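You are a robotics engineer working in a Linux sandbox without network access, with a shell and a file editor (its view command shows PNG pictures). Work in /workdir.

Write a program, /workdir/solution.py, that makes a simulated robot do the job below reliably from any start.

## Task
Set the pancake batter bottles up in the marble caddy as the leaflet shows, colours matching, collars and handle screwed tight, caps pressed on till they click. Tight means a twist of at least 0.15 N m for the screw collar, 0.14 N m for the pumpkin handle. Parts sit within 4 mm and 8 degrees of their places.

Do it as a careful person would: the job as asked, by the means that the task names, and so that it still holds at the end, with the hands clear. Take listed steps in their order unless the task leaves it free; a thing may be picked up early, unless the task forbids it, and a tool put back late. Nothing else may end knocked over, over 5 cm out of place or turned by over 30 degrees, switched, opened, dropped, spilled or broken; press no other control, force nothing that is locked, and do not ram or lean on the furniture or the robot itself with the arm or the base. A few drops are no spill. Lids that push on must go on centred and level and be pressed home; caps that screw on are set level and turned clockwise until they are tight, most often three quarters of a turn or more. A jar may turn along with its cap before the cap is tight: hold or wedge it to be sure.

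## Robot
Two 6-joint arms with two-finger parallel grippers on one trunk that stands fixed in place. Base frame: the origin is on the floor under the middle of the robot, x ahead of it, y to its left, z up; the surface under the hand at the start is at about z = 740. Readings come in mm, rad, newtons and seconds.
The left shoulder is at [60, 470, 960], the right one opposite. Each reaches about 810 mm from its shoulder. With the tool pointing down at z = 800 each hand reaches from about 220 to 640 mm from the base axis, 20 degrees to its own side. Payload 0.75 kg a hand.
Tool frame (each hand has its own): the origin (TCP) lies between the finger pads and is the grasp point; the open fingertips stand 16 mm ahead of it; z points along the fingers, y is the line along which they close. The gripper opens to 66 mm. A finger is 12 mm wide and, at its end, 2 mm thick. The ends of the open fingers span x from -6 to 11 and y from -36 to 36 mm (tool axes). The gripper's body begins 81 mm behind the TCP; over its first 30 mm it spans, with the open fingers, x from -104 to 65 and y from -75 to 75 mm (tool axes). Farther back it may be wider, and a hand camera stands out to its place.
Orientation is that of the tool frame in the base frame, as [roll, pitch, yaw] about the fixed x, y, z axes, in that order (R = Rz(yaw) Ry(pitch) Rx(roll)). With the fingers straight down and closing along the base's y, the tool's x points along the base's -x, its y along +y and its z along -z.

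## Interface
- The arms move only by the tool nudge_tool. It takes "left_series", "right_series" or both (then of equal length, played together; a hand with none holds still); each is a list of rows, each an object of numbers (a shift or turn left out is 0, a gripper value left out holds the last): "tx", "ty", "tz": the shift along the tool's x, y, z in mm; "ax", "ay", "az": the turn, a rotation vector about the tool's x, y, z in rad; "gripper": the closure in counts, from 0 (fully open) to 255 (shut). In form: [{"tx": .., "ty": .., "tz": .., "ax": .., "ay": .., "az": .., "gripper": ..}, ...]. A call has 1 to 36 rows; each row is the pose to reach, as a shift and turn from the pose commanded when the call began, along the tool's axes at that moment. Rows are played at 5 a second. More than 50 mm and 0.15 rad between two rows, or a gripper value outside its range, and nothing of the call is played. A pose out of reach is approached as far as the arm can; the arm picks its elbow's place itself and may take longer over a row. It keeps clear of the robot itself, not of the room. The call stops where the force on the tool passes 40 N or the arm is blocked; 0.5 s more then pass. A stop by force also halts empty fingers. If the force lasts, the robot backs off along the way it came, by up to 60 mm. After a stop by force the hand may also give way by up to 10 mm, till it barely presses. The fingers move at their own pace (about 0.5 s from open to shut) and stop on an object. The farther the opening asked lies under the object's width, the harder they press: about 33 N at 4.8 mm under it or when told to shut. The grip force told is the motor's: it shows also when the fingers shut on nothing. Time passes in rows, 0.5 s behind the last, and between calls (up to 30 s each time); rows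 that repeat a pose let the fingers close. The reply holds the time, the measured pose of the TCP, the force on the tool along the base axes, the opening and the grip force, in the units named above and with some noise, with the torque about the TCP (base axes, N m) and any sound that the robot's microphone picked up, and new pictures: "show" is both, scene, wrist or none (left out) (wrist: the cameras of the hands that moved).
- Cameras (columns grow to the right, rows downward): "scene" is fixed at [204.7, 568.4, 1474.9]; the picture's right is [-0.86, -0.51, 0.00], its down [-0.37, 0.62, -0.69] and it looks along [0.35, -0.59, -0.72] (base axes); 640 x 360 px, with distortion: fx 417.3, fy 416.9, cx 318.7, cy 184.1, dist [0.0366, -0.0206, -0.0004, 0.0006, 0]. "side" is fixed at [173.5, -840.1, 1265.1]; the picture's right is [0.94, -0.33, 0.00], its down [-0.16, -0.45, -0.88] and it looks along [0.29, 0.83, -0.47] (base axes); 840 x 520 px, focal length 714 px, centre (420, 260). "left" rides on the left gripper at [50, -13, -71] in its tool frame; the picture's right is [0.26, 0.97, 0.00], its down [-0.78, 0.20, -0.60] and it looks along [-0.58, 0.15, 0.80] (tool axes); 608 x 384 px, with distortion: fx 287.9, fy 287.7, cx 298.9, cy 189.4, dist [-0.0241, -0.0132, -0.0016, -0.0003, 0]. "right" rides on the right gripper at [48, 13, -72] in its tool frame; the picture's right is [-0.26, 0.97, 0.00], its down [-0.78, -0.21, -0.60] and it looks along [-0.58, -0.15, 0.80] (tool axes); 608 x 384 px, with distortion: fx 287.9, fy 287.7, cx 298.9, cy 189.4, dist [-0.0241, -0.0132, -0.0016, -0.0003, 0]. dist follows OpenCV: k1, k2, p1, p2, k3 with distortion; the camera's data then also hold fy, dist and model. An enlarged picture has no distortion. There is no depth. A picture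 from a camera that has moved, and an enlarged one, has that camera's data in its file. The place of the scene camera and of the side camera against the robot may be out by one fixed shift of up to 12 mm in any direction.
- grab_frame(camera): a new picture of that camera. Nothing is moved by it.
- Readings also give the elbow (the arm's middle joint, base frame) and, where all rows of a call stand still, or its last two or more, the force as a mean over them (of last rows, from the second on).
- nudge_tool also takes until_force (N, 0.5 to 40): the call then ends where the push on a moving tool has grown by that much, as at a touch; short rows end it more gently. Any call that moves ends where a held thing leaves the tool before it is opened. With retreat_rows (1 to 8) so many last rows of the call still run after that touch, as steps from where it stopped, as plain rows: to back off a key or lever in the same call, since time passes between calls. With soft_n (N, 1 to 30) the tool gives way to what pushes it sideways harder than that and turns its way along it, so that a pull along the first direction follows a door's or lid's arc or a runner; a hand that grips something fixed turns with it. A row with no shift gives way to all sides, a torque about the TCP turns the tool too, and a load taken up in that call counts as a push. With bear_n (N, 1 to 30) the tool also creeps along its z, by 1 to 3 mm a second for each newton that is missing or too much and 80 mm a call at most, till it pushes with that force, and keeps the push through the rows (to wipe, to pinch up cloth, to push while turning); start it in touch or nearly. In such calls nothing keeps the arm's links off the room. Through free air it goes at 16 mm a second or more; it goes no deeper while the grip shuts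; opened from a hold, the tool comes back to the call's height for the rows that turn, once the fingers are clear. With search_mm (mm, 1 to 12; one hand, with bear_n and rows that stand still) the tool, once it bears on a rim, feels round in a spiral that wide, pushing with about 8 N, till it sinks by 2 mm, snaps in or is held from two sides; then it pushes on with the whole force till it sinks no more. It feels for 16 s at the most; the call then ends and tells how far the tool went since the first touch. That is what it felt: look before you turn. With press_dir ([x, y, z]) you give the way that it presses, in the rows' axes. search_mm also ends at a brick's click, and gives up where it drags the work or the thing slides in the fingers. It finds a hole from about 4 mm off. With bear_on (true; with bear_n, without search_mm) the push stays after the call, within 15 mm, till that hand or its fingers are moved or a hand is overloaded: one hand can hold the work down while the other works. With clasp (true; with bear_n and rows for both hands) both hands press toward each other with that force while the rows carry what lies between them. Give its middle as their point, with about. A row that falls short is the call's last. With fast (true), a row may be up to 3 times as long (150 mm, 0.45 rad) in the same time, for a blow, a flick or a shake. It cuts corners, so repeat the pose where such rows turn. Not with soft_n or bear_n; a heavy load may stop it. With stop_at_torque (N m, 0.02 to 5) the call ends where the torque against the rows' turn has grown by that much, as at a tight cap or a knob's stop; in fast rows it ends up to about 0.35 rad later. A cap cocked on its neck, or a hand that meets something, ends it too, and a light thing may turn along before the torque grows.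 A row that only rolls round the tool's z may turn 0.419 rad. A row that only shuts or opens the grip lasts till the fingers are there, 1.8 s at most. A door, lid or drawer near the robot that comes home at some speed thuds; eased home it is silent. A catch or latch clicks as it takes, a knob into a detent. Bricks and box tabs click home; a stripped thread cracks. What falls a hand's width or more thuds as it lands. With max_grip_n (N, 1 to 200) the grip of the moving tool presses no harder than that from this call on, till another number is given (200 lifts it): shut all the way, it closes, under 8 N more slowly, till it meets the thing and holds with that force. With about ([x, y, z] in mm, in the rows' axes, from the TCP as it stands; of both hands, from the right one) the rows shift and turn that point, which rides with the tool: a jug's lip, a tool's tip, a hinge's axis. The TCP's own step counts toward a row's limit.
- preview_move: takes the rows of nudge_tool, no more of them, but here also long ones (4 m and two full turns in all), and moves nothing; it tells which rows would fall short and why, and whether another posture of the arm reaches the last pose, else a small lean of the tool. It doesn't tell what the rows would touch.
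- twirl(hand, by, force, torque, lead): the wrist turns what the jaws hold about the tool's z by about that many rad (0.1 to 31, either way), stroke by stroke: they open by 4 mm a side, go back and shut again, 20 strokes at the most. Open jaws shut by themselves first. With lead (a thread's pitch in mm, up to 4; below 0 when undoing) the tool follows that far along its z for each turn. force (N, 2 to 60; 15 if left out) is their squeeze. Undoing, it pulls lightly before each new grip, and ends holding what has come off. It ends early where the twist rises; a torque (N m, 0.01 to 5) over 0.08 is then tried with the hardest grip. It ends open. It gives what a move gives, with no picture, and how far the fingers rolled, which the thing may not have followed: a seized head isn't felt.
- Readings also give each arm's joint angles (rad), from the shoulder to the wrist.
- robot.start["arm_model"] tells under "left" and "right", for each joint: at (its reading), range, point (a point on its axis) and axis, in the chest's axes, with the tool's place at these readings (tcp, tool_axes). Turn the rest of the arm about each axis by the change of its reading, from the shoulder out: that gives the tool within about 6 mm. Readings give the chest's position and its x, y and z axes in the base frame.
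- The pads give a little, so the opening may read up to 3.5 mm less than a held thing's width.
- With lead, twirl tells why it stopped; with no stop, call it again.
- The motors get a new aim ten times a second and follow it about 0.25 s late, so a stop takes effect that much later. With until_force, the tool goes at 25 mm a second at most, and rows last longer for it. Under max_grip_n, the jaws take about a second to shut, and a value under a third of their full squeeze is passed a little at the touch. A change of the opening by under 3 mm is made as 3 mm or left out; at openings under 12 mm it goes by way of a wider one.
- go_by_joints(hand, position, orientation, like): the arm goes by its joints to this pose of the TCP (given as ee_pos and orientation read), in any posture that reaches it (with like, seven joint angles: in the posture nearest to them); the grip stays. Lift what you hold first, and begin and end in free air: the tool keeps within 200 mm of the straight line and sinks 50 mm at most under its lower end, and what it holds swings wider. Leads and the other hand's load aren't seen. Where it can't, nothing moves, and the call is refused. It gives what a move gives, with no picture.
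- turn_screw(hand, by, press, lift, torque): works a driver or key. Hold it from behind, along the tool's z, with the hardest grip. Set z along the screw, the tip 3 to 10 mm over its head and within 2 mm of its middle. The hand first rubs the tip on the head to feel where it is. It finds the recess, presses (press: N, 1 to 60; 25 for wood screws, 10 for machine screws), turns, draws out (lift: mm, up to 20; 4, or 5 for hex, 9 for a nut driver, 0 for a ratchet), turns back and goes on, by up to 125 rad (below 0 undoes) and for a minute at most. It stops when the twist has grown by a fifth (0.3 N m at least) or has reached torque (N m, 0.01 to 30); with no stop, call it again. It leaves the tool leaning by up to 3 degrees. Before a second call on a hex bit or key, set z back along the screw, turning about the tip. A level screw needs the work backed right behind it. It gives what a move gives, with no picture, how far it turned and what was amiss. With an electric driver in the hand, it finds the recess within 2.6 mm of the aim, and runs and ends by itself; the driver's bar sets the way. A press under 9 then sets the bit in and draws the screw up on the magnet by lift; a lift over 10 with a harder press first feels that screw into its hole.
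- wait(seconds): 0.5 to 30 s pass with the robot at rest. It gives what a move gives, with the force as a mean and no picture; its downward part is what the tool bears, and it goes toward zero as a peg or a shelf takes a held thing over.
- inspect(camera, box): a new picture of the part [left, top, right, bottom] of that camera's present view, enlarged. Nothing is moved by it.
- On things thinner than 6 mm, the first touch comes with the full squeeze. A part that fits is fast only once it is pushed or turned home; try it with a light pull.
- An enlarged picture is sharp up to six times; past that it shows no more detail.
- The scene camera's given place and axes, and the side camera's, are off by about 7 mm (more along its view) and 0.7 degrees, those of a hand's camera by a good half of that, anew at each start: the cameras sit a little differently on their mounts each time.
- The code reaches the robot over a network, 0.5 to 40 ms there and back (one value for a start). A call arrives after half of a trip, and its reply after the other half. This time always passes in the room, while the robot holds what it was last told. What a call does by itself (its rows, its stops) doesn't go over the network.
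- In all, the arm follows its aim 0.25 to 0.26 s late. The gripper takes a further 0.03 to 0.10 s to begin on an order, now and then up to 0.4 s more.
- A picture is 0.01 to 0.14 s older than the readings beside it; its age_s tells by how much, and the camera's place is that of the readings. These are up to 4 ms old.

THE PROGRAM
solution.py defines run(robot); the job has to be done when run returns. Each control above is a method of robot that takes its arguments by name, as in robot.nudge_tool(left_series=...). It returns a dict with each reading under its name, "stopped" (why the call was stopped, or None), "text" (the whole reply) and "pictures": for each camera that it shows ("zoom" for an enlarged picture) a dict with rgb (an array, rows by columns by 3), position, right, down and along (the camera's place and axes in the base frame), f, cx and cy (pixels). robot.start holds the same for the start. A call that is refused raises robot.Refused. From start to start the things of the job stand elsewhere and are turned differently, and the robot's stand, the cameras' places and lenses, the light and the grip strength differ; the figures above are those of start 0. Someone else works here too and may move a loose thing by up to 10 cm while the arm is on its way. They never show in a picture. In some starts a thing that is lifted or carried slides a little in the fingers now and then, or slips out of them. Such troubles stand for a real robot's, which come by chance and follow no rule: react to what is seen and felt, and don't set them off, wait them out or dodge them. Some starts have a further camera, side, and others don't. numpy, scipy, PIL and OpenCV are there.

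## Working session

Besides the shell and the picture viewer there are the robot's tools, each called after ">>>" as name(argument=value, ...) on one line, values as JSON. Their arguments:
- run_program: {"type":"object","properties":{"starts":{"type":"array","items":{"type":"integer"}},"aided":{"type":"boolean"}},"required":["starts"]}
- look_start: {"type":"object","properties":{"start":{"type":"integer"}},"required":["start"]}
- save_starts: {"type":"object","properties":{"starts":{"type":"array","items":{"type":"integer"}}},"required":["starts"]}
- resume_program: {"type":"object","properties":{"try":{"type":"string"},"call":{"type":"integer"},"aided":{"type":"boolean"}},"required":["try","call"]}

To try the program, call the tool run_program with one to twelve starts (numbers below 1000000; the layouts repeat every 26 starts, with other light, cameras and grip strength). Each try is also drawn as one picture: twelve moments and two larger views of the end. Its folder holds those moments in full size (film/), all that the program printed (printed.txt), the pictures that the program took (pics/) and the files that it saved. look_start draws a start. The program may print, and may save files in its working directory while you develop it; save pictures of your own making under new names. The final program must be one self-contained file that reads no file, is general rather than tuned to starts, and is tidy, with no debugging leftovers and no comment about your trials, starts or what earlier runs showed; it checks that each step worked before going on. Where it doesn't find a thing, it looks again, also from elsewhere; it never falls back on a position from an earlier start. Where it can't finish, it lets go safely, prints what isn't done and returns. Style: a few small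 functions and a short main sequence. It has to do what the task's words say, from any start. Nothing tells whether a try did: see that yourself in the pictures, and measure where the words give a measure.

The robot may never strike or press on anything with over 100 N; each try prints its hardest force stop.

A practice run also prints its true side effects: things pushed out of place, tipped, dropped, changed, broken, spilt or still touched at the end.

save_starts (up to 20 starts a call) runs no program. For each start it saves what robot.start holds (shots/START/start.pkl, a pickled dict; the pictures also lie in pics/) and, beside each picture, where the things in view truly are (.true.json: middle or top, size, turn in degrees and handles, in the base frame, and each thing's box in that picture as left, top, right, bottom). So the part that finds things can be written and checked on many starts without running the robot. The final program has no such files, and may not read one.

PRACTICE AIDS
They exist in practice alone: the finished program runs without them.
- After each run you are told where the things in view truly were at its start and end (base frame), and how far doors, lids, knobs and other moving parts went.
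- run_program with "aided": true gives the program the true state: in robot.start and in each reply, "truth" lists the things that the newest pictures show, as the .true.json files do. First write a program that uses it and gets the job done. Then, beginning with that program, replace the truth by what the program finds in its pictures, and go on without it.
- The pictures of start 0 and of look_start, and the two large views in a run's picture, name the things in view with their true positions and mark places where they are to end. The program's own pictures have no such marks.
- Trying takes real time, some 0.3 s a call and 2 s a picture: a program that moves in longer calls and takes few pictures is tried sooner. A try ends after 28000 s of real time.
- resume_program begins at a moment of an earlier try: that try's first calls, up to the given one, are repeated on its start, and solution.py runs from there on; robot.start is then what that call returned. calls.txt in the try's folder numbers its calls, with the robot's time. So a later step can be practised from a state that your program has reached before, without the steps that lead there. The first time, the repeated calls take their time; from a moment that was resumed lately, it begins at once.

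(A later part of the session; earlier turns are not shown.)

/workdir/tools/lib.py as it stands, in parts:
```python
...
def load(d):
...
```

```bash
cd /workdir; cat src/80_steps.py src/90_main.py tools/dev.py
```

```text
# ---------------------------------------------------------------- taking and setting down

RELAY_SPOTS = np.array([shift(x, y, TABLE) for x in (290, 340, 390) for y in range(-150, 151, 50)])
LEAST_SCORE = 0.25


def approach(cell, arm, thing, hold):
    """Looks at the thing from close by, and brings the open fingers round it."""
    cell.park(cell.other(arm))
    cell.go(arm, shift(z=30) @ thing.pose @ hold, OPEN)
    views = cell.close_ups([arm], thing.pivot - 10 * UP, 70)
    known, score = thing.pose, fit(thing, views, resting_doubt(thing, 2.5, 0.5), cell.besides(thing))
    if score < LEAST_SCORE:
        thing.pose, thing.missed_at = known, known[:3, 3]
        raise Failed(f"the {thing} is not where it was")
    goal = thing.pose @ hold
    arm.move(shift(z=15) @ goal, opening(thing.part))
    arm.settle(shift(z=15) @ goal, 1.5, 4)
    arm.move(goal, mm=5)
    arm.settle(goal, 1.0, 1.5)


def holds(arm, thing):
    return -5 < arm.width - thing.part.width < 3


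def pick(cell, arm, thing, hold):
    approach(cell, arm, thing, hold)
    arm.grip(0)
    if not holds(arm, thing):
        raise Failed(f"the fingers missed the {thing}")
    arm.held, arm.grasp, arm.clicked = thing, np.linalg.inv(arm.tool) @ thing.pose, False
    arm.move(shift(z=25) @ arm.tool, mm=10)


def let_go(arm, thing):
    """Takes the strain off the arm, opens the fingers and lifts them clear."""
    arm.relax()
    if arm.held:
        thing.pose, arm.held = arm.tool @ arm.grasp, None
    arm.grip(opening(thing.part))
    arm.move(shift(z=HOVER - 10) @ arm.tool, mm=12)


def look_in_hand(cell, arm):
    """Finds how the held thing sits in the fingers."""
    thing = arm.held
    thing.pose = arm.tool @ arm.grasp
    views = cell.close_ups([arm], thing.pivot - 10 * UP, 70)
    thing.pose = arm.tool @ arm.grasp
    fit(thing, views, (1.5, 1.5, 2.5, 0.03, 0.03, 0), cell.besides(thing))
    arm.grasp = np.linalg.inv(arm.tool) @ thing.pose


def set_down(cell, arm, pose):
    """Sets the held thing on the table."""
    thing = arm.held
    cell.go(arm, shift(z=25) @ pose @ np.linalg.inv(arm.grasp))
    look_in_hand(cell, arm)
    goal = pose @ np.linalg.inv(arm.grasp)
    arm.settle(shift(z=10) @ goal, 2, 4)
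    arm.move(shift(z=-4) @ goal, mm=3)
    let_go(arm, thing)
    thing.pose = shift(z=(pose - thing.pose)[2, 3]) @ thing.pose


def end_pose(way, thing, place):
    """The thing's pose at the place, turned so that the hand comes from the side it should."""
    return place @ turn(2, way.end_heading - way.heading)


def relay(cell, thing, starts, ends):
    """Moves the thing to a spot from which a hand can bring it to its place."""
    found = []
    for spot in RELAY_SPOTS:
        if clearance(spot[None, :3, 3], cell.blocks(thing)) > 45:
            between_ = cell.eases(thing, spot)
            first, second = best_transfer(thing, starts, between_), best_transfer(thing, between_, ends)
            found.append((min(first.ease, second.ease, 0.8) - 0.1 * abs(first.slant), first, spot))
    score, way, spot = max(found, key=lambda each: each[0], default=(-1, None, None))
    if score < -0.1:
        raise Failed(f"no way to bring the {thing} to its place")
    pick(cell, way.arm, thing, grasp(thing.part, way.heading, way.slant))
    set_down(cell, way.arm, end_pose(way, thing, spot))


def upend(cell, way):
    """Lets the held thing swing upright in a light grip while its foot trails on the table."""
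    arm, thing, slant = way.arm, way.arm.held, way.slant
    now = np.arctan2(-arm.grasp[0, 2], -arm.grasp[2, 2])
    headings = np.arctan2(*(RELAY_SPOTS[:, :3, 3] - arm.shoulder).T[1::-1])
    tilt, blocks = np.clip(slant, now - 80 * DEG, now + 80 * DEG), cell.blocks(thing)
    lows = RELAY_SPOTS @ pointing(headings, tilt)
    lows = shift(z=TABLE + 4 - carry(lows[0] @ arm.grasp, thing.points)[:, 2].min()) @ lows
    hanging, ends = (shift(z=20) @ RELAY_SPOTS @ grasp(thing.part, headings, angle)
                     for angle in (min(tilt, slant), slant + np.clip(slant - now, -0.1, 0.1)))
    free = clearance(RELAY_SPOTS[:, None, :3, 3], blocks) / 60
    first = np.argmax(np.min([carry_ease(arm, lows, blocks), freedom(arm, hanging) / 0.25, free], axis=0))
    aside = np.linalg.norm(RELAY_SPOTS - RELAY_SPOTS[first], axis=(1, 2))
    last = np.argmax(np.minimum(freedom(arm, ends) / 0.25, free).clip(None, 0.5) - aside / 1000)
    cell.go(arm, lows[first])
    arm.grip(0, 3)
    arm.move(hanging[first], mm=7)
    arm.follow(arm.sweep(arm.q, arm.solve(ends[last]), 10, 0.05))
    arm.grip(0)
    if not holds(arm, thing):
        raise Failed(f"the {thing} slipped out")
    arm.grasp = np.linalg.inv(grasp(thing.part, way.heading, slant))
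    thing.pose = arm.tool @ arm.grasp
    middle = thing.pivot - thing.part.grip / 2 * UP
    cell.watch(cell.other(arm), middle, [thing], middle + arm.tool[:3, 0])
    views = cell.close_ups([cell.other(arm)], middle, thing.part.grip + 80)
    fit(thing, views, (2, 2, 2, 0.1, 0.1, 0), cell.besides(thing))
    arm.grasp = np.linalg.inv(arm.tool) @ thing.pose
    cell.park(cell.other(arm))


def fetch(cell, thing, place):
    """Takes the thing and holds it over its place; gives the arm, and the place turned to suit it."""
    for _ in range(3):
        starts, ends = cell.eases(thing, thing.pose), cell.eases(thing, place, thing.part.over - thing.part.loose + 25)
        way = best_transfer(thing, starts, ends)
        if thing.kind == "handle" and lean(thing.pose) > 0.5:
            arm = max(cell.arms, key=lambda arm: min(starts[arm].max(), ends[arm].max()))
            i, j = np.unravel_index(starts[arm].argmax(), starts[arm].shape)
            way = best_transfer(thing, {arm: ends[arm]}, ends)
            pick(cell, arm, thing, grasp(thing.part, HEADINGS[j], SLANTS[i]))
            upend(cell, way)
        elif way.ease > 0.15:
            pick(cell, way.arm, thing, grasp(thing.part, way.heading, way.slant))
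        else:
            relay(cell, thing, starts, ends)
            continue
        place = end_pose(way, thing, place)
        cell.go(way.arm, shift(z=thing.part.over - thing.part.loose + 17) @ place @ np.linalg.inv(way.arm.grasp))
        return way.arm, place
    raise Failed(f"no way to bring the {thing} to its place")


# ---------------------------------------------------------------- putting together

# The twist, as read with the wrist's own friction, that shows a thread to be tight (N m).
TIGHT = 0.24
PITCH, MOST_TURNS, SHORT_STROKE = 2.0, 8, 15 * DEG


def eye_of(arm):
    return (arm.tool @ arm.eye)[:3, 3]


def measure(cell, arms, thing, place, doubt):
    """Fits the thing, over its place, to close views that are tied to what it is to stand on; gives the first view's drift."""
    base = [t for t in cell.stack(place) if t is not thing] or [cell.caddy]
    foot, tall = place[:3, 3] + (thing.part.lip - thing.part.loose) * UP, np.ptp(thing.points[:, 2])
    span = 90 + 0.7 * tall * (tall > 50)
    views = cell.close_ups(arms, foot + (span / 2 - 45) * UP, span)
    if arms[0].held:
        thing.pose = arms[0].tool @ arms[0].grasp
    scores = [register(view, joined(*base), cell.besides(*base)) for view in views]
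    if scores[-1] < LEAST_SCORE:
        raise Failed(f"the {base[0]} is not where it was")
    drift = shift(*views[0].drift) if arms[0].held else np.eye(4)
    thing.pose = drift @ thing.pose
    spun = doubt if thing.kind == "bottle" else 0
    if fit(thing, views, np.array([1, 1, 1.5, 0.02, 0.02, 0]) * doubt + (0, 0, 0, 0, 0, 0.02 * spun), cell.besides(thing)) < LEAST_SCORE:
        raise Failed(f"the {thing} is not to be seen")
    return drift


def align(cell, arm, place, doubt):
    """The tool's pose that has the held thing at its place, by what both hands see."""
    drift = measure(cell, [arm, cell.other(arm)], arm.held, place, doubt)
    arm.grasp = np.linalg.inv(drift @ arm.tool) @ arm.held.pose
    return np.linalg.inv(drift) @ place @ np.linalg.inv(arm.grasp)


def dip(arm, goal, depth):
    """Lowers the tip to the goal's height by shoulder and wrist alone, and stirs it a little if it stays short."""
    short = lambda: ((arm.tool - goal)[2] @ np.r_[arm.tip, 1])
    step = arm.shifted((0, 0, -short()), [1, *WRIST])
    arm.play(arm.aims([arm.q + share * step for share in np.minimum(np.arange(1, 9) / 6, 1)]))
    if short() > depth / 2 and arm.held.kind != "handle":
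        angles = np.arange(1, 33) * np.pi / 4
        radii = np.minimum(angles / 3, 20 * (angles[-1] - angles) / np.pi).clip(0, 6)
        arm.play([arm.aim + arm.shifted((r * np.cos(a), r * np.sin(a)), WRIST) for r, a in zip(radii, angles)])


def seat(cell, arm, place):
    """Lowers the held thing into or onto its place."""
    thing, part, watcher = arm.held, arm.held.part, cell.other(arm)
    at = lambda height: shift(z=height - part.loose) @ goal
    lip, subjects = place[:3, 3] + (part.lip - part.loose + 5) * UP, [thing, cell.caddy, *cell.stack(place)]
    thing.pose = arm.tool @ arm.grasp
    cell.watch(watcher, lip, subjects, eye_of(arm))
    goal = align(cell, arm, place, 2.5)
    arm.settle(at(part.over + 10), 2, 4)
    for attempt in range(6):
        arm.settle(at(part.lip + 6), 1.5)
        if attempt or part.grip > 50:
            cell.watch(watcher, lip, subjects, eye_of(watcher))
        goal = align(cell, arm, place, 1.0)
        arm.settle(at(part.lip + 6), 0.5, 2.5)
        dip(arm, at(part.lip - 11), 8)
        align(cell, arm, place, 1.5)
        if (thing.pose - place)[2, 3] < part.lip - part.loose - 4.5:
            if part.lip - 11 > part.loose:
                dip(arm, at(part.loose - 2), 10)
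            return
    arm.move(at(part.over + 15))
    raise Failed(f"the {thing} does not go on")


def press(arm):
    """Pushes the held cap down, ever harder, till it clicks; takes a new grip if it slides in the fingers."""
    q, tool = arm.q, arm.tool
    for _ in range(3):
        for force in np.arange(8, 40, 3):
            if arm.clicked or arm.force[2] > 26:
                break
            aim = q - arm.sag(q) + arm.strain(q, force) + np.sign(arm.strain(q, 1)) * arm.slack(q) * [0, 1, 1, 0, 0, 0]
            arm.play([*np.linspace(arm.aim, aim, 3 if force > 8 else 5)[1:], aim, aim])
        if arm.clicked:
            return
        arm.relax()
        arm.grip(opening(arm.held.part))
        arm.settle(tool, 1.0, 1.0)
        arm.grip(0)
    print(f"The {arm.held} was not heard to click.")


def screw(cell, thing):
    """Turns the thing clockwise, stroke by stroke, till short strokes meet a twist well over the one asked for."""
    part, twists, length, at = thing.part, [], np.inf, 0.0
    arm, slant, heading, swing = best_stroke(cell.eases(thing, shift(z=(part.home - thing.seat[2, 3]) / 2) @ thing.pose, 35))
    hold = grasp(part, heading, slant)
    approach(cell, arm, thing, hold)
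    foot = shift(*thing.pivot[:2], thing.pose[2, 3] - thing.seat[2, 3]) @ turn(2, spin(thing.pose))

    def arc(start, end):
        angles = np.linspace(start, end, int(abs(end - start) / 0.12) + 2)[1:]
        return list(arm.solve(foot @ shift(z=thing.seat[2, 3]) @ turn(2, -angles) @ hold))

    while np.sum(np.array(twists[-4:]) > TIGHT) < 2:
        start = swing - min(length, swing)
        if len(twists) * swing > MOST_TURNS * 2 * np.pi:
            raise Failed(f"the {thing} does not get tight")
        if twists:
            arm.follow(arc(at, start), part.width + 9)
        path, guard = arc(start, swing), {"stop_at_torque": 0.15} if swing - start > 1.5 * SHORT_STROKE else {}
        stopped = arm.play([arm.aim] + arm.aims(path + path[-1:] * 3), 0, **guard)
        if not holds(arm, thing):
            raise Failed(f"the fingers lost the {thing}")
        at = -spin(np.linalg.inv(foot) @ arm.tool @ np.linalg.inv(hold))
        thing.seat[2, 3] = max(thing.seat[2, 3] - (at - start) / (2 * np.pi) * PITCH, part.home)
        twists.append(0.7 * TIGHT if stopped else arm.torque[2])
        length = SHORT_STROKE if max(twists[-3:]) > 0.6 * TIGHT else swing
    let_go(arm, thing)
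    return arm


def check(cell, arm, thing, place, height):
    """Makes sure by both hands' cameras that the thing sits at its place, at this height."""
    thing.pose = wanted = shift(z=height - thing.part.loose) @ place
    measure(cell, [arm, cell.other(arm)], thing, place, 1.5)
    off = np.linalg.inv(wanted) @ thing.pose
    if np.hypot(*off[:2, 3]) > 4 or abs(off[2, 3]) > 2.5 or lean(off) > 6 * DEG:
        raise Failed(f"the {thing} does not sit right")
    thing.pose = wanted
    cell.park(cell.other(arm))


# ---------------------------------------------------------------- the job

STEPS = [*(("bottle", colour) for colour in COLOURS), *(("nozzle", colour) for colour in COLOURS),
         *(("collar", colour) for colour in COLOURS[::-1]), *(("cap", colour) for colour in COLOURS), ("handle", None)]


def set_up(cell, thing, colour):
    """Brings one part to the pocket of this colour, or to the middle, and fastens it."""
    part, spot = thing.part, POCKETS.get(colour, (0, 0))
    place = cell.caddy.pose @ shift(*spot, part.loose)
    if thing.seat is None:
        arm, place = fetch(cell, thing, place)
        seat(cell, arm, place)
        if thing.kind == "cap":
            press(arm)
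        let_go(arm, thing)
        check(cell, arm, thing, place, part.home if thing.kind == "cap" else part.loose)
        thing.seat = np.linalg.inv(cell.caddy.pose) @ thing.pose
    if thing.kind in ("collar", "handle"):
        arm = screw(cell, thing)
        cell.watch(cell.other(arm), place[:3, 3] + 10 * UP, [cell.caddy, *cell.stack(place)], eye_of(arm))
        check(cell, arm, thing, place, part.home)
    thing.seat = shift(*spot, part.home)
    thing.pose = cell.caddy.pose @ thing.seat


def withdraw(cell):
    """Sets down what is still held, and parks the hands."""
    for arm in sorted(cell.arms, key=lambda arm: arm is not cell.watcher):
        if arm.held and holds(arm, arm.held):
            poses = (RELAY_SPOTS[:, None] @ turn(2, HEADINGS)).reshape(-1, 4, 4)
            set_down(cell, arm, poses[carry_ease(arm, poses @ np.linalg.inv(arm.grasp), cell.blocks(arm.held)).argmax()])
        elif arm.held:
            arm.held.pose, arm.held = arm.tool @ arm.grasp, None
        arm.grip(OPEN)
        cell.park(arm)


def do_step(cell, kind, colour):
    fitting = [t for t in cell.things if t.kind == kind and t.colour in (colour, None) and t.seat is None]
    for tries_left in (3, 2, 1, 0):
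        try:
            cell.find_all()
            return set_up(cell, fitting[0], colour)
        except (Failed, cell.robot.Refused) as trouble:
            print(f"{colour or ''} {kind}: {trouble}")
            if not tries_left:
                raise
            withdraw(cell)
            cell.look_again()


def run(robot):
    cell = Cell(robot)
    cell.get_to_know()
    for kind, colour in STEPS:
        do_step(cell, kind, colour)
    withdraw(cell)




# ================================================================ development wrappers (never in the final file)
import pickle, time, os, copy, sys, types, glob, traceback, functools
np.set_printoptions(precision=2, suppress=True, linewidth=190)
_m=sys.modules['devmod']=types.ModuleType('devmod')
for _c in(Cell,Arm,Thing,Piece,View,Part): _c.__module__='devmod'; setattr(_m,_c.__name__,_c)
D6=np.array([1,1,1,57.3,57.3,57.3]); DEPTH=[0]; CELL_=[None]; SH=[0]; QUIET=[0]
def log(*a): print(' '*DEPTH[0],*a, file=open('log.txt','a'))
KIND={'batter bottle':'bottle','piping nozzle':'nozzle','screw collar':'collar','nozzle cap':'cap','pumpkin handle':'handle','marble caddy':'caddy'}
class Spy:
    def __init__(s,robot): s.r=robot; s.start=robot.start; s.Refused=robot.Refused; s.n=0; s.last=[]; s.t=0
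    def __getattr__(s,k):
        if k.startswith('__'): raise AttributeError(k)
        f=getattr(s.r,k)
        def call(**kw):
            r=f(**kw); s.n+=1; s.t=r.get('time_s',s.t)
            if r.get('truth'): s.last=r['truth']
            snd=[l for l in r['text'].split('\n') if 'heard' in l.lower()]
            if r.get('stopped') or snd: log('   !',s.n,k,r.get('stopped'),snd)
            print(s.n,k,{a:(len(b) if a.endswith('series') else b) for a,b in kw.items()},'\n',r['text'],file=open('texts.txt','a'))
            return r
        return call
def dump(obj,path,cell):
    r=cell.robot; cell.robot=None
    for a in cell.arms: a.robot=None
    pickle.dump(obj,open(path,'wb')); cell.robot=r
    for a in cell.arms: a.robot=r
def save(cell,name):
    r=cell.robot; st={k:v for k,v in r.start.items() if k in('pictures','arm_model')}; name=f'c{r.n:04}_{name}'
    dump((cell,st,r.n),name+'.pkl',cell); np.savetxt(name+'.key',np.r_[cell.arms[0].q,cell.arms[1].q]); log('== saved',name,'t',round(r.t),'cpu',round(time.process_time()))
def restore(robot,path):
    cell,st,n=pickle.load(open(path,'rb')); r=Spy(robot); r.start=st; r.n=n; cell.robot=r
    for a in cell.arms: a.robot=r
    for t in cell.things: t.pieces=pieces_of(t.kind,t.colour); t.part=PARTS[t.kind]
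    CELL_[0]=cell; return cell
def resume(robot):
    q=np.concatenate([np.delete(np.array(robot.start[h+'_joint angles']),2)*[-s,1,1,-s,1,-s] for h,s in(('left',1),('right',-1))])
    only=open('/workdir/tmp/resume_from').read().split() if os.path.exists('/workdir/tmp/resume_from') else ['*']
    f=min(sorted(glob.glob(f'/workdir/runs/{only[0]}*.key'))[::-1],key=lambda f:np.abs(np.loadtxt(f)-q).max()); log('resuming',f,np.abs(np.loadtxt(f)-q).max())
    cell=restore(robot,f[:-3]+'pkl')
    for a in cell.arms: a.read(robot.start)
    return cell
def draw(view,things,others=(),gamma=0.8):
    im=(255*(view.rgb/255.)**gamma).astype(np.uint8)
    for i,t in enumerate(things):
        p,n,_=outline(t,view,[o for o in (*things,*others) if o is not t])
        for u in view.project(p): cv2.circle(im,tuple((u*16).astype(int).tolist()),12,(255,0,0) if i==0 else (0,255,255),-1,cv2.LINE_AA,4)
    return im
def name_of(x):
    if isinstance(x,Arm): return x.name
    if isinstance(x,Transfer): return f'[{x.arm.name} ease {x.ease:.2f} slant {np.degrees(x.slant):.0f} h {np.degrees(x.heading):.0f}>{np.degrees(x.end_heading):.0f}]'
    if isinstance(x,(Thing,str,int)): return str(x)
    if isinstance(x,float): return f'{x:.2f}'
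    if isinstance(x,np.ndarray) and x.shape==(4,4): return str(x[:3,3].round())
    return ''
def wrap(owner,name):
    def deco(g):
        f=globals()[name] if owner is None else getattr(owner,name)
        w=lambda *a,**k:g(f,*a,**k)
        globals().__setitem__(name,w) if owner is None else setattr(owner,name,w)
    return deco
def traced(name):
    def g(f,*a,**k):
        r=CELL_[0].robot; log(f'{name} #{r.n} t{r.t:.0f}',*[s for s in map(name_of,a) if s]); DEPTH[0]+=1
        try: return f(*a,**k)
        except Exception as e:
            if not hasattr(e,'told'): e.told=1; log('FAILED',repr(e))
            raise
        finally: DEPTH[0]-=1
    return g
for _n in 'set_up pick relay set_down upend seat press screw check withdraw let_go'.split():
    if _n in globals(): wrap(None,_n)(traced(_n))
for _n in 'look_again'.split(): wrap(Cell,_n)(traced(_n))
@wrap(Cell,'__init__')
def _(f,s,robot): f(s,Spy(robot)); CELL_[0]=s
@wrap(Cell,'survey')
def _(f,s):
    v=f(s); dump((s,v),f'survey{s.robot.n:04}.dat',s); return v
@wrap(Cell,'get_to_know')
def _(f,s):
    f(s); log('zero',*[np.degrees(a.zero) for a in s.arms],'stand',as_step(s.arms[0].stand)*D6,'clutter',len(s.clutter))
    for t in s.besides(): log(t,t.pose[:3,3].round(),f'lean {np.degrees(lean(t.pose)):.0f} score {t.score:.2f}')
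@wrap(Cell,'watch')
def _(f,s,arm,point,*a):
    f(s,arm,point,*a); d=eye_of(arm)-point; log(f'watch az {np.degrees(np.arctan2(d[1],d[0])):.0f} el {np.degrees(np.arcsin(unit(d)[2])):.0f} far {np.linalg.norm(d):.0f}')
@wrap(None,'find')
def _(f,t,*a):
    QUIET[0]+=1; r=f(t,*a); QUIET[0]-=1
    if t.pose is None: log('NOT FOUND',t,f'{t.score:.2f}')
    elif DEPTH[0]: log('found',t,t.pose[:3,3].round(),f'lean {np.degrees(lean(t.pose)):.0f} score {t.score:.2f}')
    return r
BASE=[]
@wrap(None,'register')
def _(f,v,t,o):
    QUIET[0]+=1; r=f(v,t,o); QUIET[0]-=1; BASE[:]=[t]; v.note=f'{v.arm.name[0]} {v.drift.round(1)} {r:.2f} n{len(outline(t,v,o,3.0)[0])}'; return r
@wrap(None,'fit')
def _(f,t,views,doubt,others=()):
    if QUIET[0]: return f(t,views,doubt,others)
    P,p=t.pose,t.pivot; r=f(t,views,doubt,others); SH[0]+=1; c=CELL_[0]; tag=f'v{c.robot.n:04}_{t.kind}'
    log('fit',t,f'{r:.2f} pivot',t.pivot-p,'turn',np.degrees(as_step(t.pose@np.linalg.inv(P))[3:]),*[getattr(v,'note','') for v in views if len(views)<4],tag if len(views)<4 else '')
    if len(views)<4:
        base=BASE if hasattr(views[0],'note') else []; rest=[o for o in others if not(base and np.hypot(*(o.pose-base[0].pose)[:2,3])<15)]
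        cv2.imwrite(tag+'.jpg',np.hstack([draw(v,[t,*base],rest) for v in views])[...,::-1],[1,92])
        dump((views,t,P,np.array(doubt),list(others),list(base)),tag+'.dat',c)
    return r
@wrap(None,'measure')
def _(f,cell,arms,t,place,*a):
    r=f(cell,arms,t,place,*a); d=t.pose@np.linalg.inv(place); log('  -> off',(t.pose-place)[:3,3],'tilt',np.degrees(as_step(d)[3:])); return r
@wrap(None,'best_stroke')
def _(f,*a):
    r=f(*a); log('stroke',r[0].name,np.degrees(r[1]).round(),np.degrees(r[2:])); return r
@wrap(None,'end_pose')
def _(f,way,*a): log('way',name_of(way)); return f(way,*a)
@wrap(Arm,'settle')
def _(f,s,goal,*a):
    n=s.robot.n; f(s,goal,*a); log('settle',s.robot.n-n,(s.tool-goal)[:3]@np.r_[s.tip,1],np.degrees(as_step(s.tool@np.linalg.inv(goal))[3:]).round(1))
@wrap(Arm,'play')
def _(f,s,aims,width=None,**k):
    r=f(s,aims,width,**k); who=sys._getframe(2).f_code.co_name
    if who in('dip','press','screw') or (who=='grip' and width==0): log(' ',who,(s.tool@np.r_[s.tip,1])[:3].round(1),'F',s.force,'T',s.torque,f'{s.torque@s.tool[:3,2]/s.tool[2,2]:.2f}','w',s.width,s.squeeze)
    return r
@wrap(None,'do_step')
def _(f,cell,kind,colour):
    save(cell,f'{kind}_{colour}'); return f(cell,kind,colour)
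@wrap(None,'run')
def _(f,robot):
    try:
        if robot.start['time_s']>5: return go_on(resume(robot))
        f(robot)
    except Exception: log(traceback.format_exc()); print(traceback.format_exc()[-100:])
    finally: save(CELL_[0],'end')
def go_on(cell):
    for kind,colour in STEPS:
        spot=POCKETS.get(colour,(0,0))
        if not any(t.kind==kind and t.seat is not None and np.allclose(t.seat[:3,3],(*spot,t.part.home)) for t in cell.things): do_step(cell,kind,colour)
    withdraw(cell)
```

View /workdir/start0/pics/000_side.png

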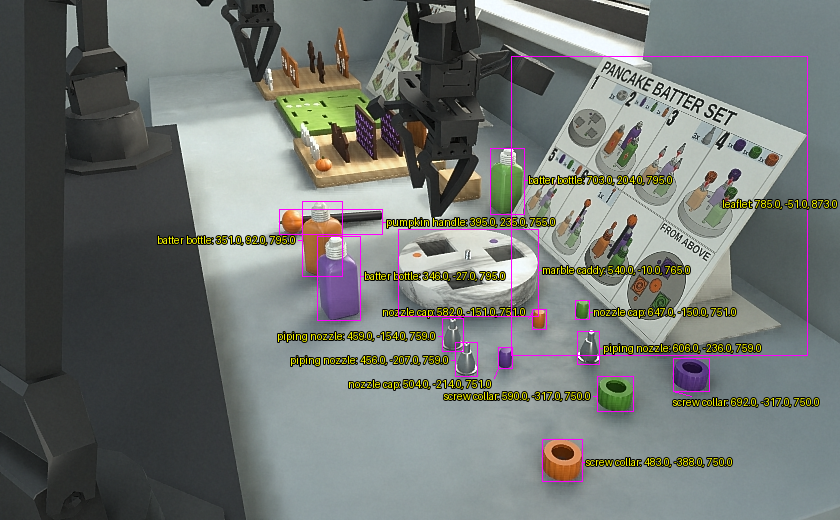

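```bash
cd /workdir; cat tools/off2.py tools/lib.py tools/fake.py tmp/fk.sh tools/lg.sh; nproc; free -g; ls runs | tr '\n' ' '
```

```text
"""Offline helpers on run folders: exec this, then sv(run) -> (cell, views), ck(run, pattern) -> cell."""
import sys,types,pickle,glob,os,time
os.chdir('/workdir'); exec(''.join(open(f).read() for f in sorted(glob.glob('/workdir/src/[1-9]*.py'))))
np.set_printoptions(precision=2, suppress=True, linewidth=170)
_m=sys.modules['devmod']=types.ModuleType('devmod')
for _c in(Cell,Arm,Thing,Piece,View,Part): setattr(_m,_c.__name__,_c)
def sv(run,i=0): return pickle.load(open(sorted(glob.glob(f'/workdir/runs/{run}/survey*.dat'))[i],'rb'))
def ck(run,pat): return pickle.load(open(sorted(glob.glob(f'/workdir/runs/{run}/c*{pat}*.pkl'))[0],'rb'))[0]
def ready(run):
    "first survey with the calibration of the first checkpoint"
    c0,views=sv(run); c=ck(run,'')
    for a,b in zip(c0.arms,c.arms): a.zero,a.mount,a.stand=b.zero,b.mount,b.stand
    for v in views: v.place()
    return c,views
def topview(cell,scale=0.6,extra=None):
    im=np.full((int(720*scale),int(1360*scale),3),255,np.uint8); P=lambda x,y:(int((680-y)*scale),int((900-x)*scale))
    for x,y,r,t in sorted(cell.clutter.tolist() if extra is None else extra.tolist(),key=lambda b:b[3]):
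        col=cv2.applyColorMap(np.uint8([[np.clip((t-740)/200*255,0,255)]]),cv2.COLORMAP_JET)[0,0].tolist(); cv2.circle(im,P(x,y),int(r*scale),col,-1)
    for x,y,r,t in columns(cell.besides()): cv2.circle(im,P(x,y),int(r*scale),(0,0,0),1)
    return im
def ortho(views,z=0,scale=0.6):
    g=np.stack(np.meshgrid(np.arange(900,180,-1/scale),np.arange(680,-680,-1/scale),indexing='ij'),-1); pts=np.dstack([g,np.full(g.shape[:2],TABLE+z)])
    L=[]
    for v in views:
        px=v.project(pts).astype(np.float32); m=cv2.remap(v.clear(),px,None,cv2.INTER_NEAREST); a=cv2.remap(v.rgb,px,None,cv2.INTER_LINEAR).astype(np.float32); a[m==0]=np.nan; L.append(a)
    import warnings; warnings.simplefilter('ignore')
    return np.nan_to_num(np.nanmedian(L,0)).astype(np.uint8)[...,::-1]
import pickle,sys,glob,time,os
exec(''.join(open(f).read() for f in sorted(glob.glob('/workdir/src/[1-9]*.py'))))
np.set_printoptions(precision=2, suppress=True, linewidth=170)
class R: pass
def load(d):
    start,log,z=pickle.load(open(d+'/log.pkl','rb')); r=R(); r.start=start
    arms=[Arm(r,'left'),Arm(r,'right')]; views=[]
    for rep in [start]+log:
        for a in arms: a.read(rep)
        views+=[View(a,rep['pictures'][a.name],arms) for a in arms]
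    zs=[View(a,p,arms) for a,p in zip(arms,z)]
    if os.path.exists(d+'/cal.pkl'):
        for a,(zz,m) in zip(arms,pickle.load(open(d+'/cal.pkl','rb'))): a.zero,a.mount=zz,m
        for v in views+zs: v.place()
    truth={}
    for rep in [start]+log:
        for t in rep['truth']: truth[(t['name'],tuple(t['centre']))]=t
    return arms,views,zs,list(truth.values())

def draw(view,things,others=(),off=(0,0),gamma=0.8,up=1):
    im=cv2.resize((255*(view.rgb/255.)**gamma).astype(np.uint8),None,fx=up,fy=up,interpolation=cv2.INTER_CUBIC)
    for t in things:
        p,n,_=outline(t,view,[o for o in (*things,*others) if o is not t])
        for u in (view.project(p)+.5)*up-.5: cv2.circle(im,tuple((u*16).astype(int)),10,(255,0,0),-1,cv2.LINE_AA,4)
    return im
def mont(ims,cols,f='tmp/m.png'):
    ims=list(ims)+[ims[0]*0]*(-len(ims)%cols)
    cv2.imwrite(f,np.vstack([np.hstack(ims[i:i+cols]) for i in range(0,len(ims),cols)])[...,::-1])
KIND={'batter bottle':'bottle','piping nozzle':'nozzle','screw collar':'collar','nozzle cap':'cap','pumpkin handle':'handle','marble caddy':'caddy','handle rest':'rest'}
import json
def layout(s):
    T={}
    fs=sorted(glob.glob(f'/workdir/shots/{s}/pics/*.true.json'),key=lambda f:-sum(t['name'] in KIND for t in json.load(open(f))['things']))
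    for f in fs:
        for t in json.load(open(f))['things']: T[(t['name'],tuple(t['centre']))]=t
    things=[]; cols={k:['orange','green','purple'] for k in('bottle','collar','cap')}; blocks=[]
    c=[t for t in T.values() if t['name']=='marble caddy'][0]['centre']
    for t in T.values():
        k=KIND.get(t['name'])
        if k in(None,'rest'): continue
        P=shift(*t['centre'][:2],740)@turn(2,0 if k=='caddy' else t['yaw']*DEG)
        if k=='handle': P=shift(*t['centre'])@turn(2,(t['yaw']-90)*DEG)@turn(1,t['tilt']*DEG)@shift(z=-87.5)
        things.append(Thing(k,cols[k].pop(0) if k in cols else None,P))
    blocks.append((c[0]+110,c[1]+300,43,780))
    L=[t for t in T.values() if t['name']=='leaflet' and abs(t['centre'][1]-c[1])<200]
    P=shift(*L[0]['centre'][:2])@turn(2,(L[0]['yaw']+90)*DEG) if L else shift(c[0]+245,c[1]+20)
    for y in np.linspace(-200,200,21):
        for h in np.linspace(20,265,10): blocks.append((*carry(P,np.array([[-96+h*.57,y,0]]))[0,:2],14,740+h))
    for x in np.arange(-110,130,27):
        for y in np.arange(470,620,27): blocks.append((c[0]+x,c[1]+y,15,845 if x>-70 else 785))
    r=R(); r.start=pickle.load(open(f'/workdir/shots/{s}/start.pkl','rb'))
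    return [Arm(r,'left'),Arm(r,'right')],things,np.array(blocks)
"""Kinematic smoke test without vision: fake.py layout..."""
import sys,os,pickle,numpy as np,json,glob,time
os.chdir('/workdir'); exec(open('tools/lib.py').read().replace('def draw','def draw0'))
def fit(t,views,doubt,others=()): return 1.0
def register(v,t,o): return 1.0
def know(s):
    arms,things,blocks=layout(S); s.clutter=blocks
    for t in s.things:
        o=[o for o in things if (o.kind,o.colour)==(t.kind,t.colour)][0]; things.remove(o); t.pose=o.pose; t.score=1
    for a in s.arms: a.follow(a.sweep(a.q,a.solve(station(a,*SURVEY[-1]))))
Cell.get_to_know=know; Cell.look_again=lambda s:None
exec(open('tools/dev.py').read()); dump=lambda *a:None; draw=lambda *a:np.zeros((2,2,3),np.uint8)
class Robot:
    class Refused(Exception): pass
    def __init__(s,start):
        s.start=start; s.t=0; s.arms={h:Arm(s,h) for h in('left','right')}; s.w={'left':66.,'right':66.}; s.tw=0; s.n=0
    def reply(s):
        r={'stopped':None,'text':'','time_s':s.t,'pictures':{}}
        for h,a in s.arms.items():
            T=a.forward(a.q); r[h+'_ee_pos']=T[:3,3]; r[h+'_orientation']=Rotation.from_matrix(T[:3,:3]).as_euler('xyz')
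            r[h+'_joint angles']=np.insert(a.q*[-a.side,1,1,-a.side,1,-a.side],2,0); r[h+'_force']=[0,0,0]; r[h+'_ft_torque']=[0,0,.3*(s.tw>5)]; r[h+'_grip_width']=s.w[h]; r[h+'_finger_force']=0
        return r
    def pic(s,h,box=(0,0,608,384)):
        a=s.arms[h]; C=a.forward(a.q)@a.eye; k=608/(box[2]-box[0])
        return dict(rgb=np.full((384,608,3),128,np.uint8),position=C[:3,3],right=C[:3,0],down=C[:3,1],along=C[:3,2],f=288*k,cx=(299-box[0])*k,cy=(189-box[1])*k)
    def nudge_tool(s,show=None,max_grip_n=None,**kw):
        fr=sys._getframe(); names=[]; thing=None
        while fr: names.append(fr.f_code.co_name); thing=fr.f_locals.get('thing',thing); fr=fr.f_back
        s.tw=s.tw+.5 if 'screw' in names else 0
        for h,a in s.arms.items():
            rows=kw.get(h+'_series')
            if rows is None: continue
            assert 1<=len(rows)<=36; P=[as_pose(np.array([r.get(k,0) for k in ROW_KEYS])) for r in rows]
            for A,B in zip([np.eye(4)]+P,P):
                st=as_step(np.linalg.inv(A)@B); assert np.linalg.norm(st[:3])<=50 and np.linalg.norm(st[3:])<=.15,st
                aim=joints_for(a.shoulder,a.forward(a.aim)@B); assert not np.isnan(aim).any()
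                if (np.minimum(aim-JOINT_LOW,JOINT_HIGH-aim)<-.05).any() and s.n>1: log('LIMIT',aim)
                q=aim+a.sag(a.q); a.q=np.clip(a.q,q-.8*a.slack(q),q+.8*a.slack(q))
                o=s.arms['left' if h=='right' else 'right']; d=cKDTree(arm_points(o,o.q)).query(arm_points(a,a.q))[0].min()
                if d<40 and s.n>1: log('NEAR',round(d))
            a.aim=aim; s.t+=.5+len(rows)/5
            if 'gripper' in rows[0]: g=rows[0]['gripper']; s.w[h]=66*(1-g/255) if g<255 else thing.part.width-1
        s.n+=1; r=s.reply()
        if 'press' in names: r['text']='heard: snap'
        return r
    def wait(s,seconds): s.t+=seconds; return s.reply()
    def inspect(s,camera,box): return {'text':'','pictures':{'zoom':s.pic(camera,box)}}
for S in map(int,sys.argv[1:]):
    os.makedirs(f'/workdir/tmp/fake{S}',exist_ok=True); os.chdir(f'/workdir/tmp/fake{S}'); os.system('rm -f *'); t0=time.time()
    r=Robot(pickle.load(open(f'/workdir/shots/{S}/start.pkl','rb'))); run(r); L=open('log.txt').read()
    print(S,'t',round(r.t),'cpu',round(time.time()-t0),{k:L.count(k) for k in('relay','FAILED','LIMIT','NEAR')},flush=True); os.system('rm -f *.jpg *.key')
cd /workdir; (python3 tools/fake.py $(seq 0 12) > tmp/fa.txt 2>&1 & python3 tools/fake.py $(seq 13 25) > tmp/fb.txt 2>&1; wait); cat tmp/fa.txt tmp/fb.txt | grep "^[0-9]* t " | awk '{print $1,$3,$7,$9,$11,$13}' | tr -d ',}' | tr '\n' '|'; echo; grep  FAILED tmp/fake*/log.txt | sort | uniq -c
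#!/bin/bash
# lg.sh rundir from-pattern [lines]: condensed log
grep -v "settle" runs/$1/log.txt | awk '/look_again/{la=1} /set_up|withdraw/{la=0} !(la && / fit /)' | awk -v p="$2" '$0~p{on=1} on' | head -${3:-60} | cut -c1-${4:-165}
2
               total        used        free      shared  buff/cache   available
Mem:               3           0           3           0           0           3
Swap:              0           0           0
003_start0 004_start0 005_start0 005_start15 005_start2 006_start0 007_start0 007_start17 007_start6 008_start100 008_start3 009_start100 009_start3 010_start0 010_start1 010_start2 010_start3 010_start4 010_start5 010_start6 010_start7 011_start0 011_start4 011_start7 012_start0 012_start4 012_start7 013_start7 014_start7 015_start7 016_start7 017_start7 019_start2 019_start3 019_start7 020_start0 020_start1 020_start11 020_start4 020_start5 020_start6 020_start8 020_start9 
```

```bash
cd /workdir; cp -r src tmp/src_020; cat tools/ed.py; python3 - <<'E'
import pickle
s=pickle.load(open('shots/0/start.pkl','rb'))
print(s['arm_model']['left']['range'])
import json,glob
for i in range(26):
    T={}
    for f in glob.glob(f'shots/{i}/pics/*.true.json'):
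        for t in json.load(open(f))['things']: T[t['name']]=t
    c=T['marble caddy']; h=T.get('pumpkin handle'); 
    print(i,c['centre'][:2],c['yaw'],'| handle',h and (h['centre'],h['yaw'],h['tilt']), T.get('handle rest',{}).get('size'))
E
```

```text
import os
def sub(f,*pairs):
    f='/workdir/'+f if os.path.exists('/workdir/'+f) else '/workdir/src/'+f; s=open(f).read()
    for a,b in pairs:
        assert s.count(a)==1,(f,s.count(a),a); s=s.replace(a,b)
    open(f,'w').write(s)
[[-3.05433, 3.05433], [-1.81514, 1.22173], [0.0, 0.0], [0.03491, 3.10669], [-3.05433, 3.05433], [-1.8326, 2.19911], [-3.05433, 3.05433]]
0 [540.0, -10.0] -90.0 | handle ([395.0, 235.0, 755.0], -87.0, 85) None
1 [540.0, 90.0] -90.0 | handle ([735.0, 413.0, 755.0], 43.0, 85) None
2 [540.0, -60.0] -90.0 | handle ([567.0, 241.0, 755.0], 165.0, 85) [64.0, 64.0, 40.0]
3 [590.0, 90.0] -90.0 | handle ([625.0, 358.0, 755.0], -154.0, 85) [64.0, 64.0, 40.0]
4 [540.0, -10.0] -90.0 | handle ([338.0, 226.0, 755.0], 4.0, 85) None
5 [540.0, 90.0] -90.0 | handle ([745.0, 428.0, 755.0], -7.0, 85) [64.0, 64.0, 40.0]
6 [540.0, -10.0] -90.0 | handle ([538.0, 367.0, 766.0], 36.0, 94) [64.0, 64.0, 40.0]
7 [540.0, 40.0] -90.0 | handle ([385.0, 160.0, 755.0], 2.0, 85) [64.0, 64.0, 40.0]
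8 [540.0, -10.0] -90.0 | handle ([731.0, 304.0, 755.0], -9.0, 85) None
9 [540.0, 90.0] -90.0 | handle ([575.0, 327.0, 755.0], 169.0, 85) None
10 [540.0, -10.0] -90.0 | handle ([568.0, 358.0, 755.0], -78.0, 85) None
11 [590.0, -60.0] -90.0 | handle ([641.0, 154.0, 755.0], -95.0, 85) None
12 [540.0, 40.0] -90.0 | handle ([558.0, 199.0, 755.0], -127.0, 85) [64.0, 64.0, 40.0]
13 [540.0, 90.0] -90.0 | handle ([615.0, 289.0, 755.0], -63.0, 85) [64.0, 64.0, 40.0]
14 [540.0, -60.0] -90.0 | handle ([757.0, 266.0, 755.0], -131.0, 85) None
15 [540.0, -110.0] -90.0 | handle ([427.0, 192.0, 755.0], -98.0, 85) [64.0, 64.0, 40.0]
16 [540.0, 90.0] -90.0 | handle ([492.0, 262.0, 755.0], -16.0, 85) None
17 [540.0, -10.0] -90.0 | handle ([423.0, 273.0, 755.0], -79.0, 85) None
18 [540.0, -10.0] -90.0 | handle ([418.0, 278.0, 766.0], -47.0, 94) None
19 [540.0, -10.0] -90.0 | handle ([397.0, 294.0, 755.0], -89.0, 85) [64.0, 64.0, 40.0]
20 [540.0, -10.0] -90.0 | handle ([685.0, 225.0, 755.0], 129.0, 85) None
21 [540.0, 40.0] -90.0 | handle ([344.0, 346.0, 755.0], 114.0, 85) [64.0, 64.0, 40.0]
22 [540.0, 90.0] -90.0 | handle ([741.0, 331.0, 755.0], -47.0, 85) [64.0, 64.0, 40.0]
23 [540.0, -10.0] -90.0 | handle ([592.0, 155.0, 755.0], -163.0, 85) [64.0, 64.0, 40.0]
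24 [540.0, 90.0] -90.0 | handle ([787.0, 344.0, 755.0], -153.0, 85) None
25 [540.0, -10.0] -90.0 | handle ([310.0, 134.0, 755.0], 77.0, 85) None
```

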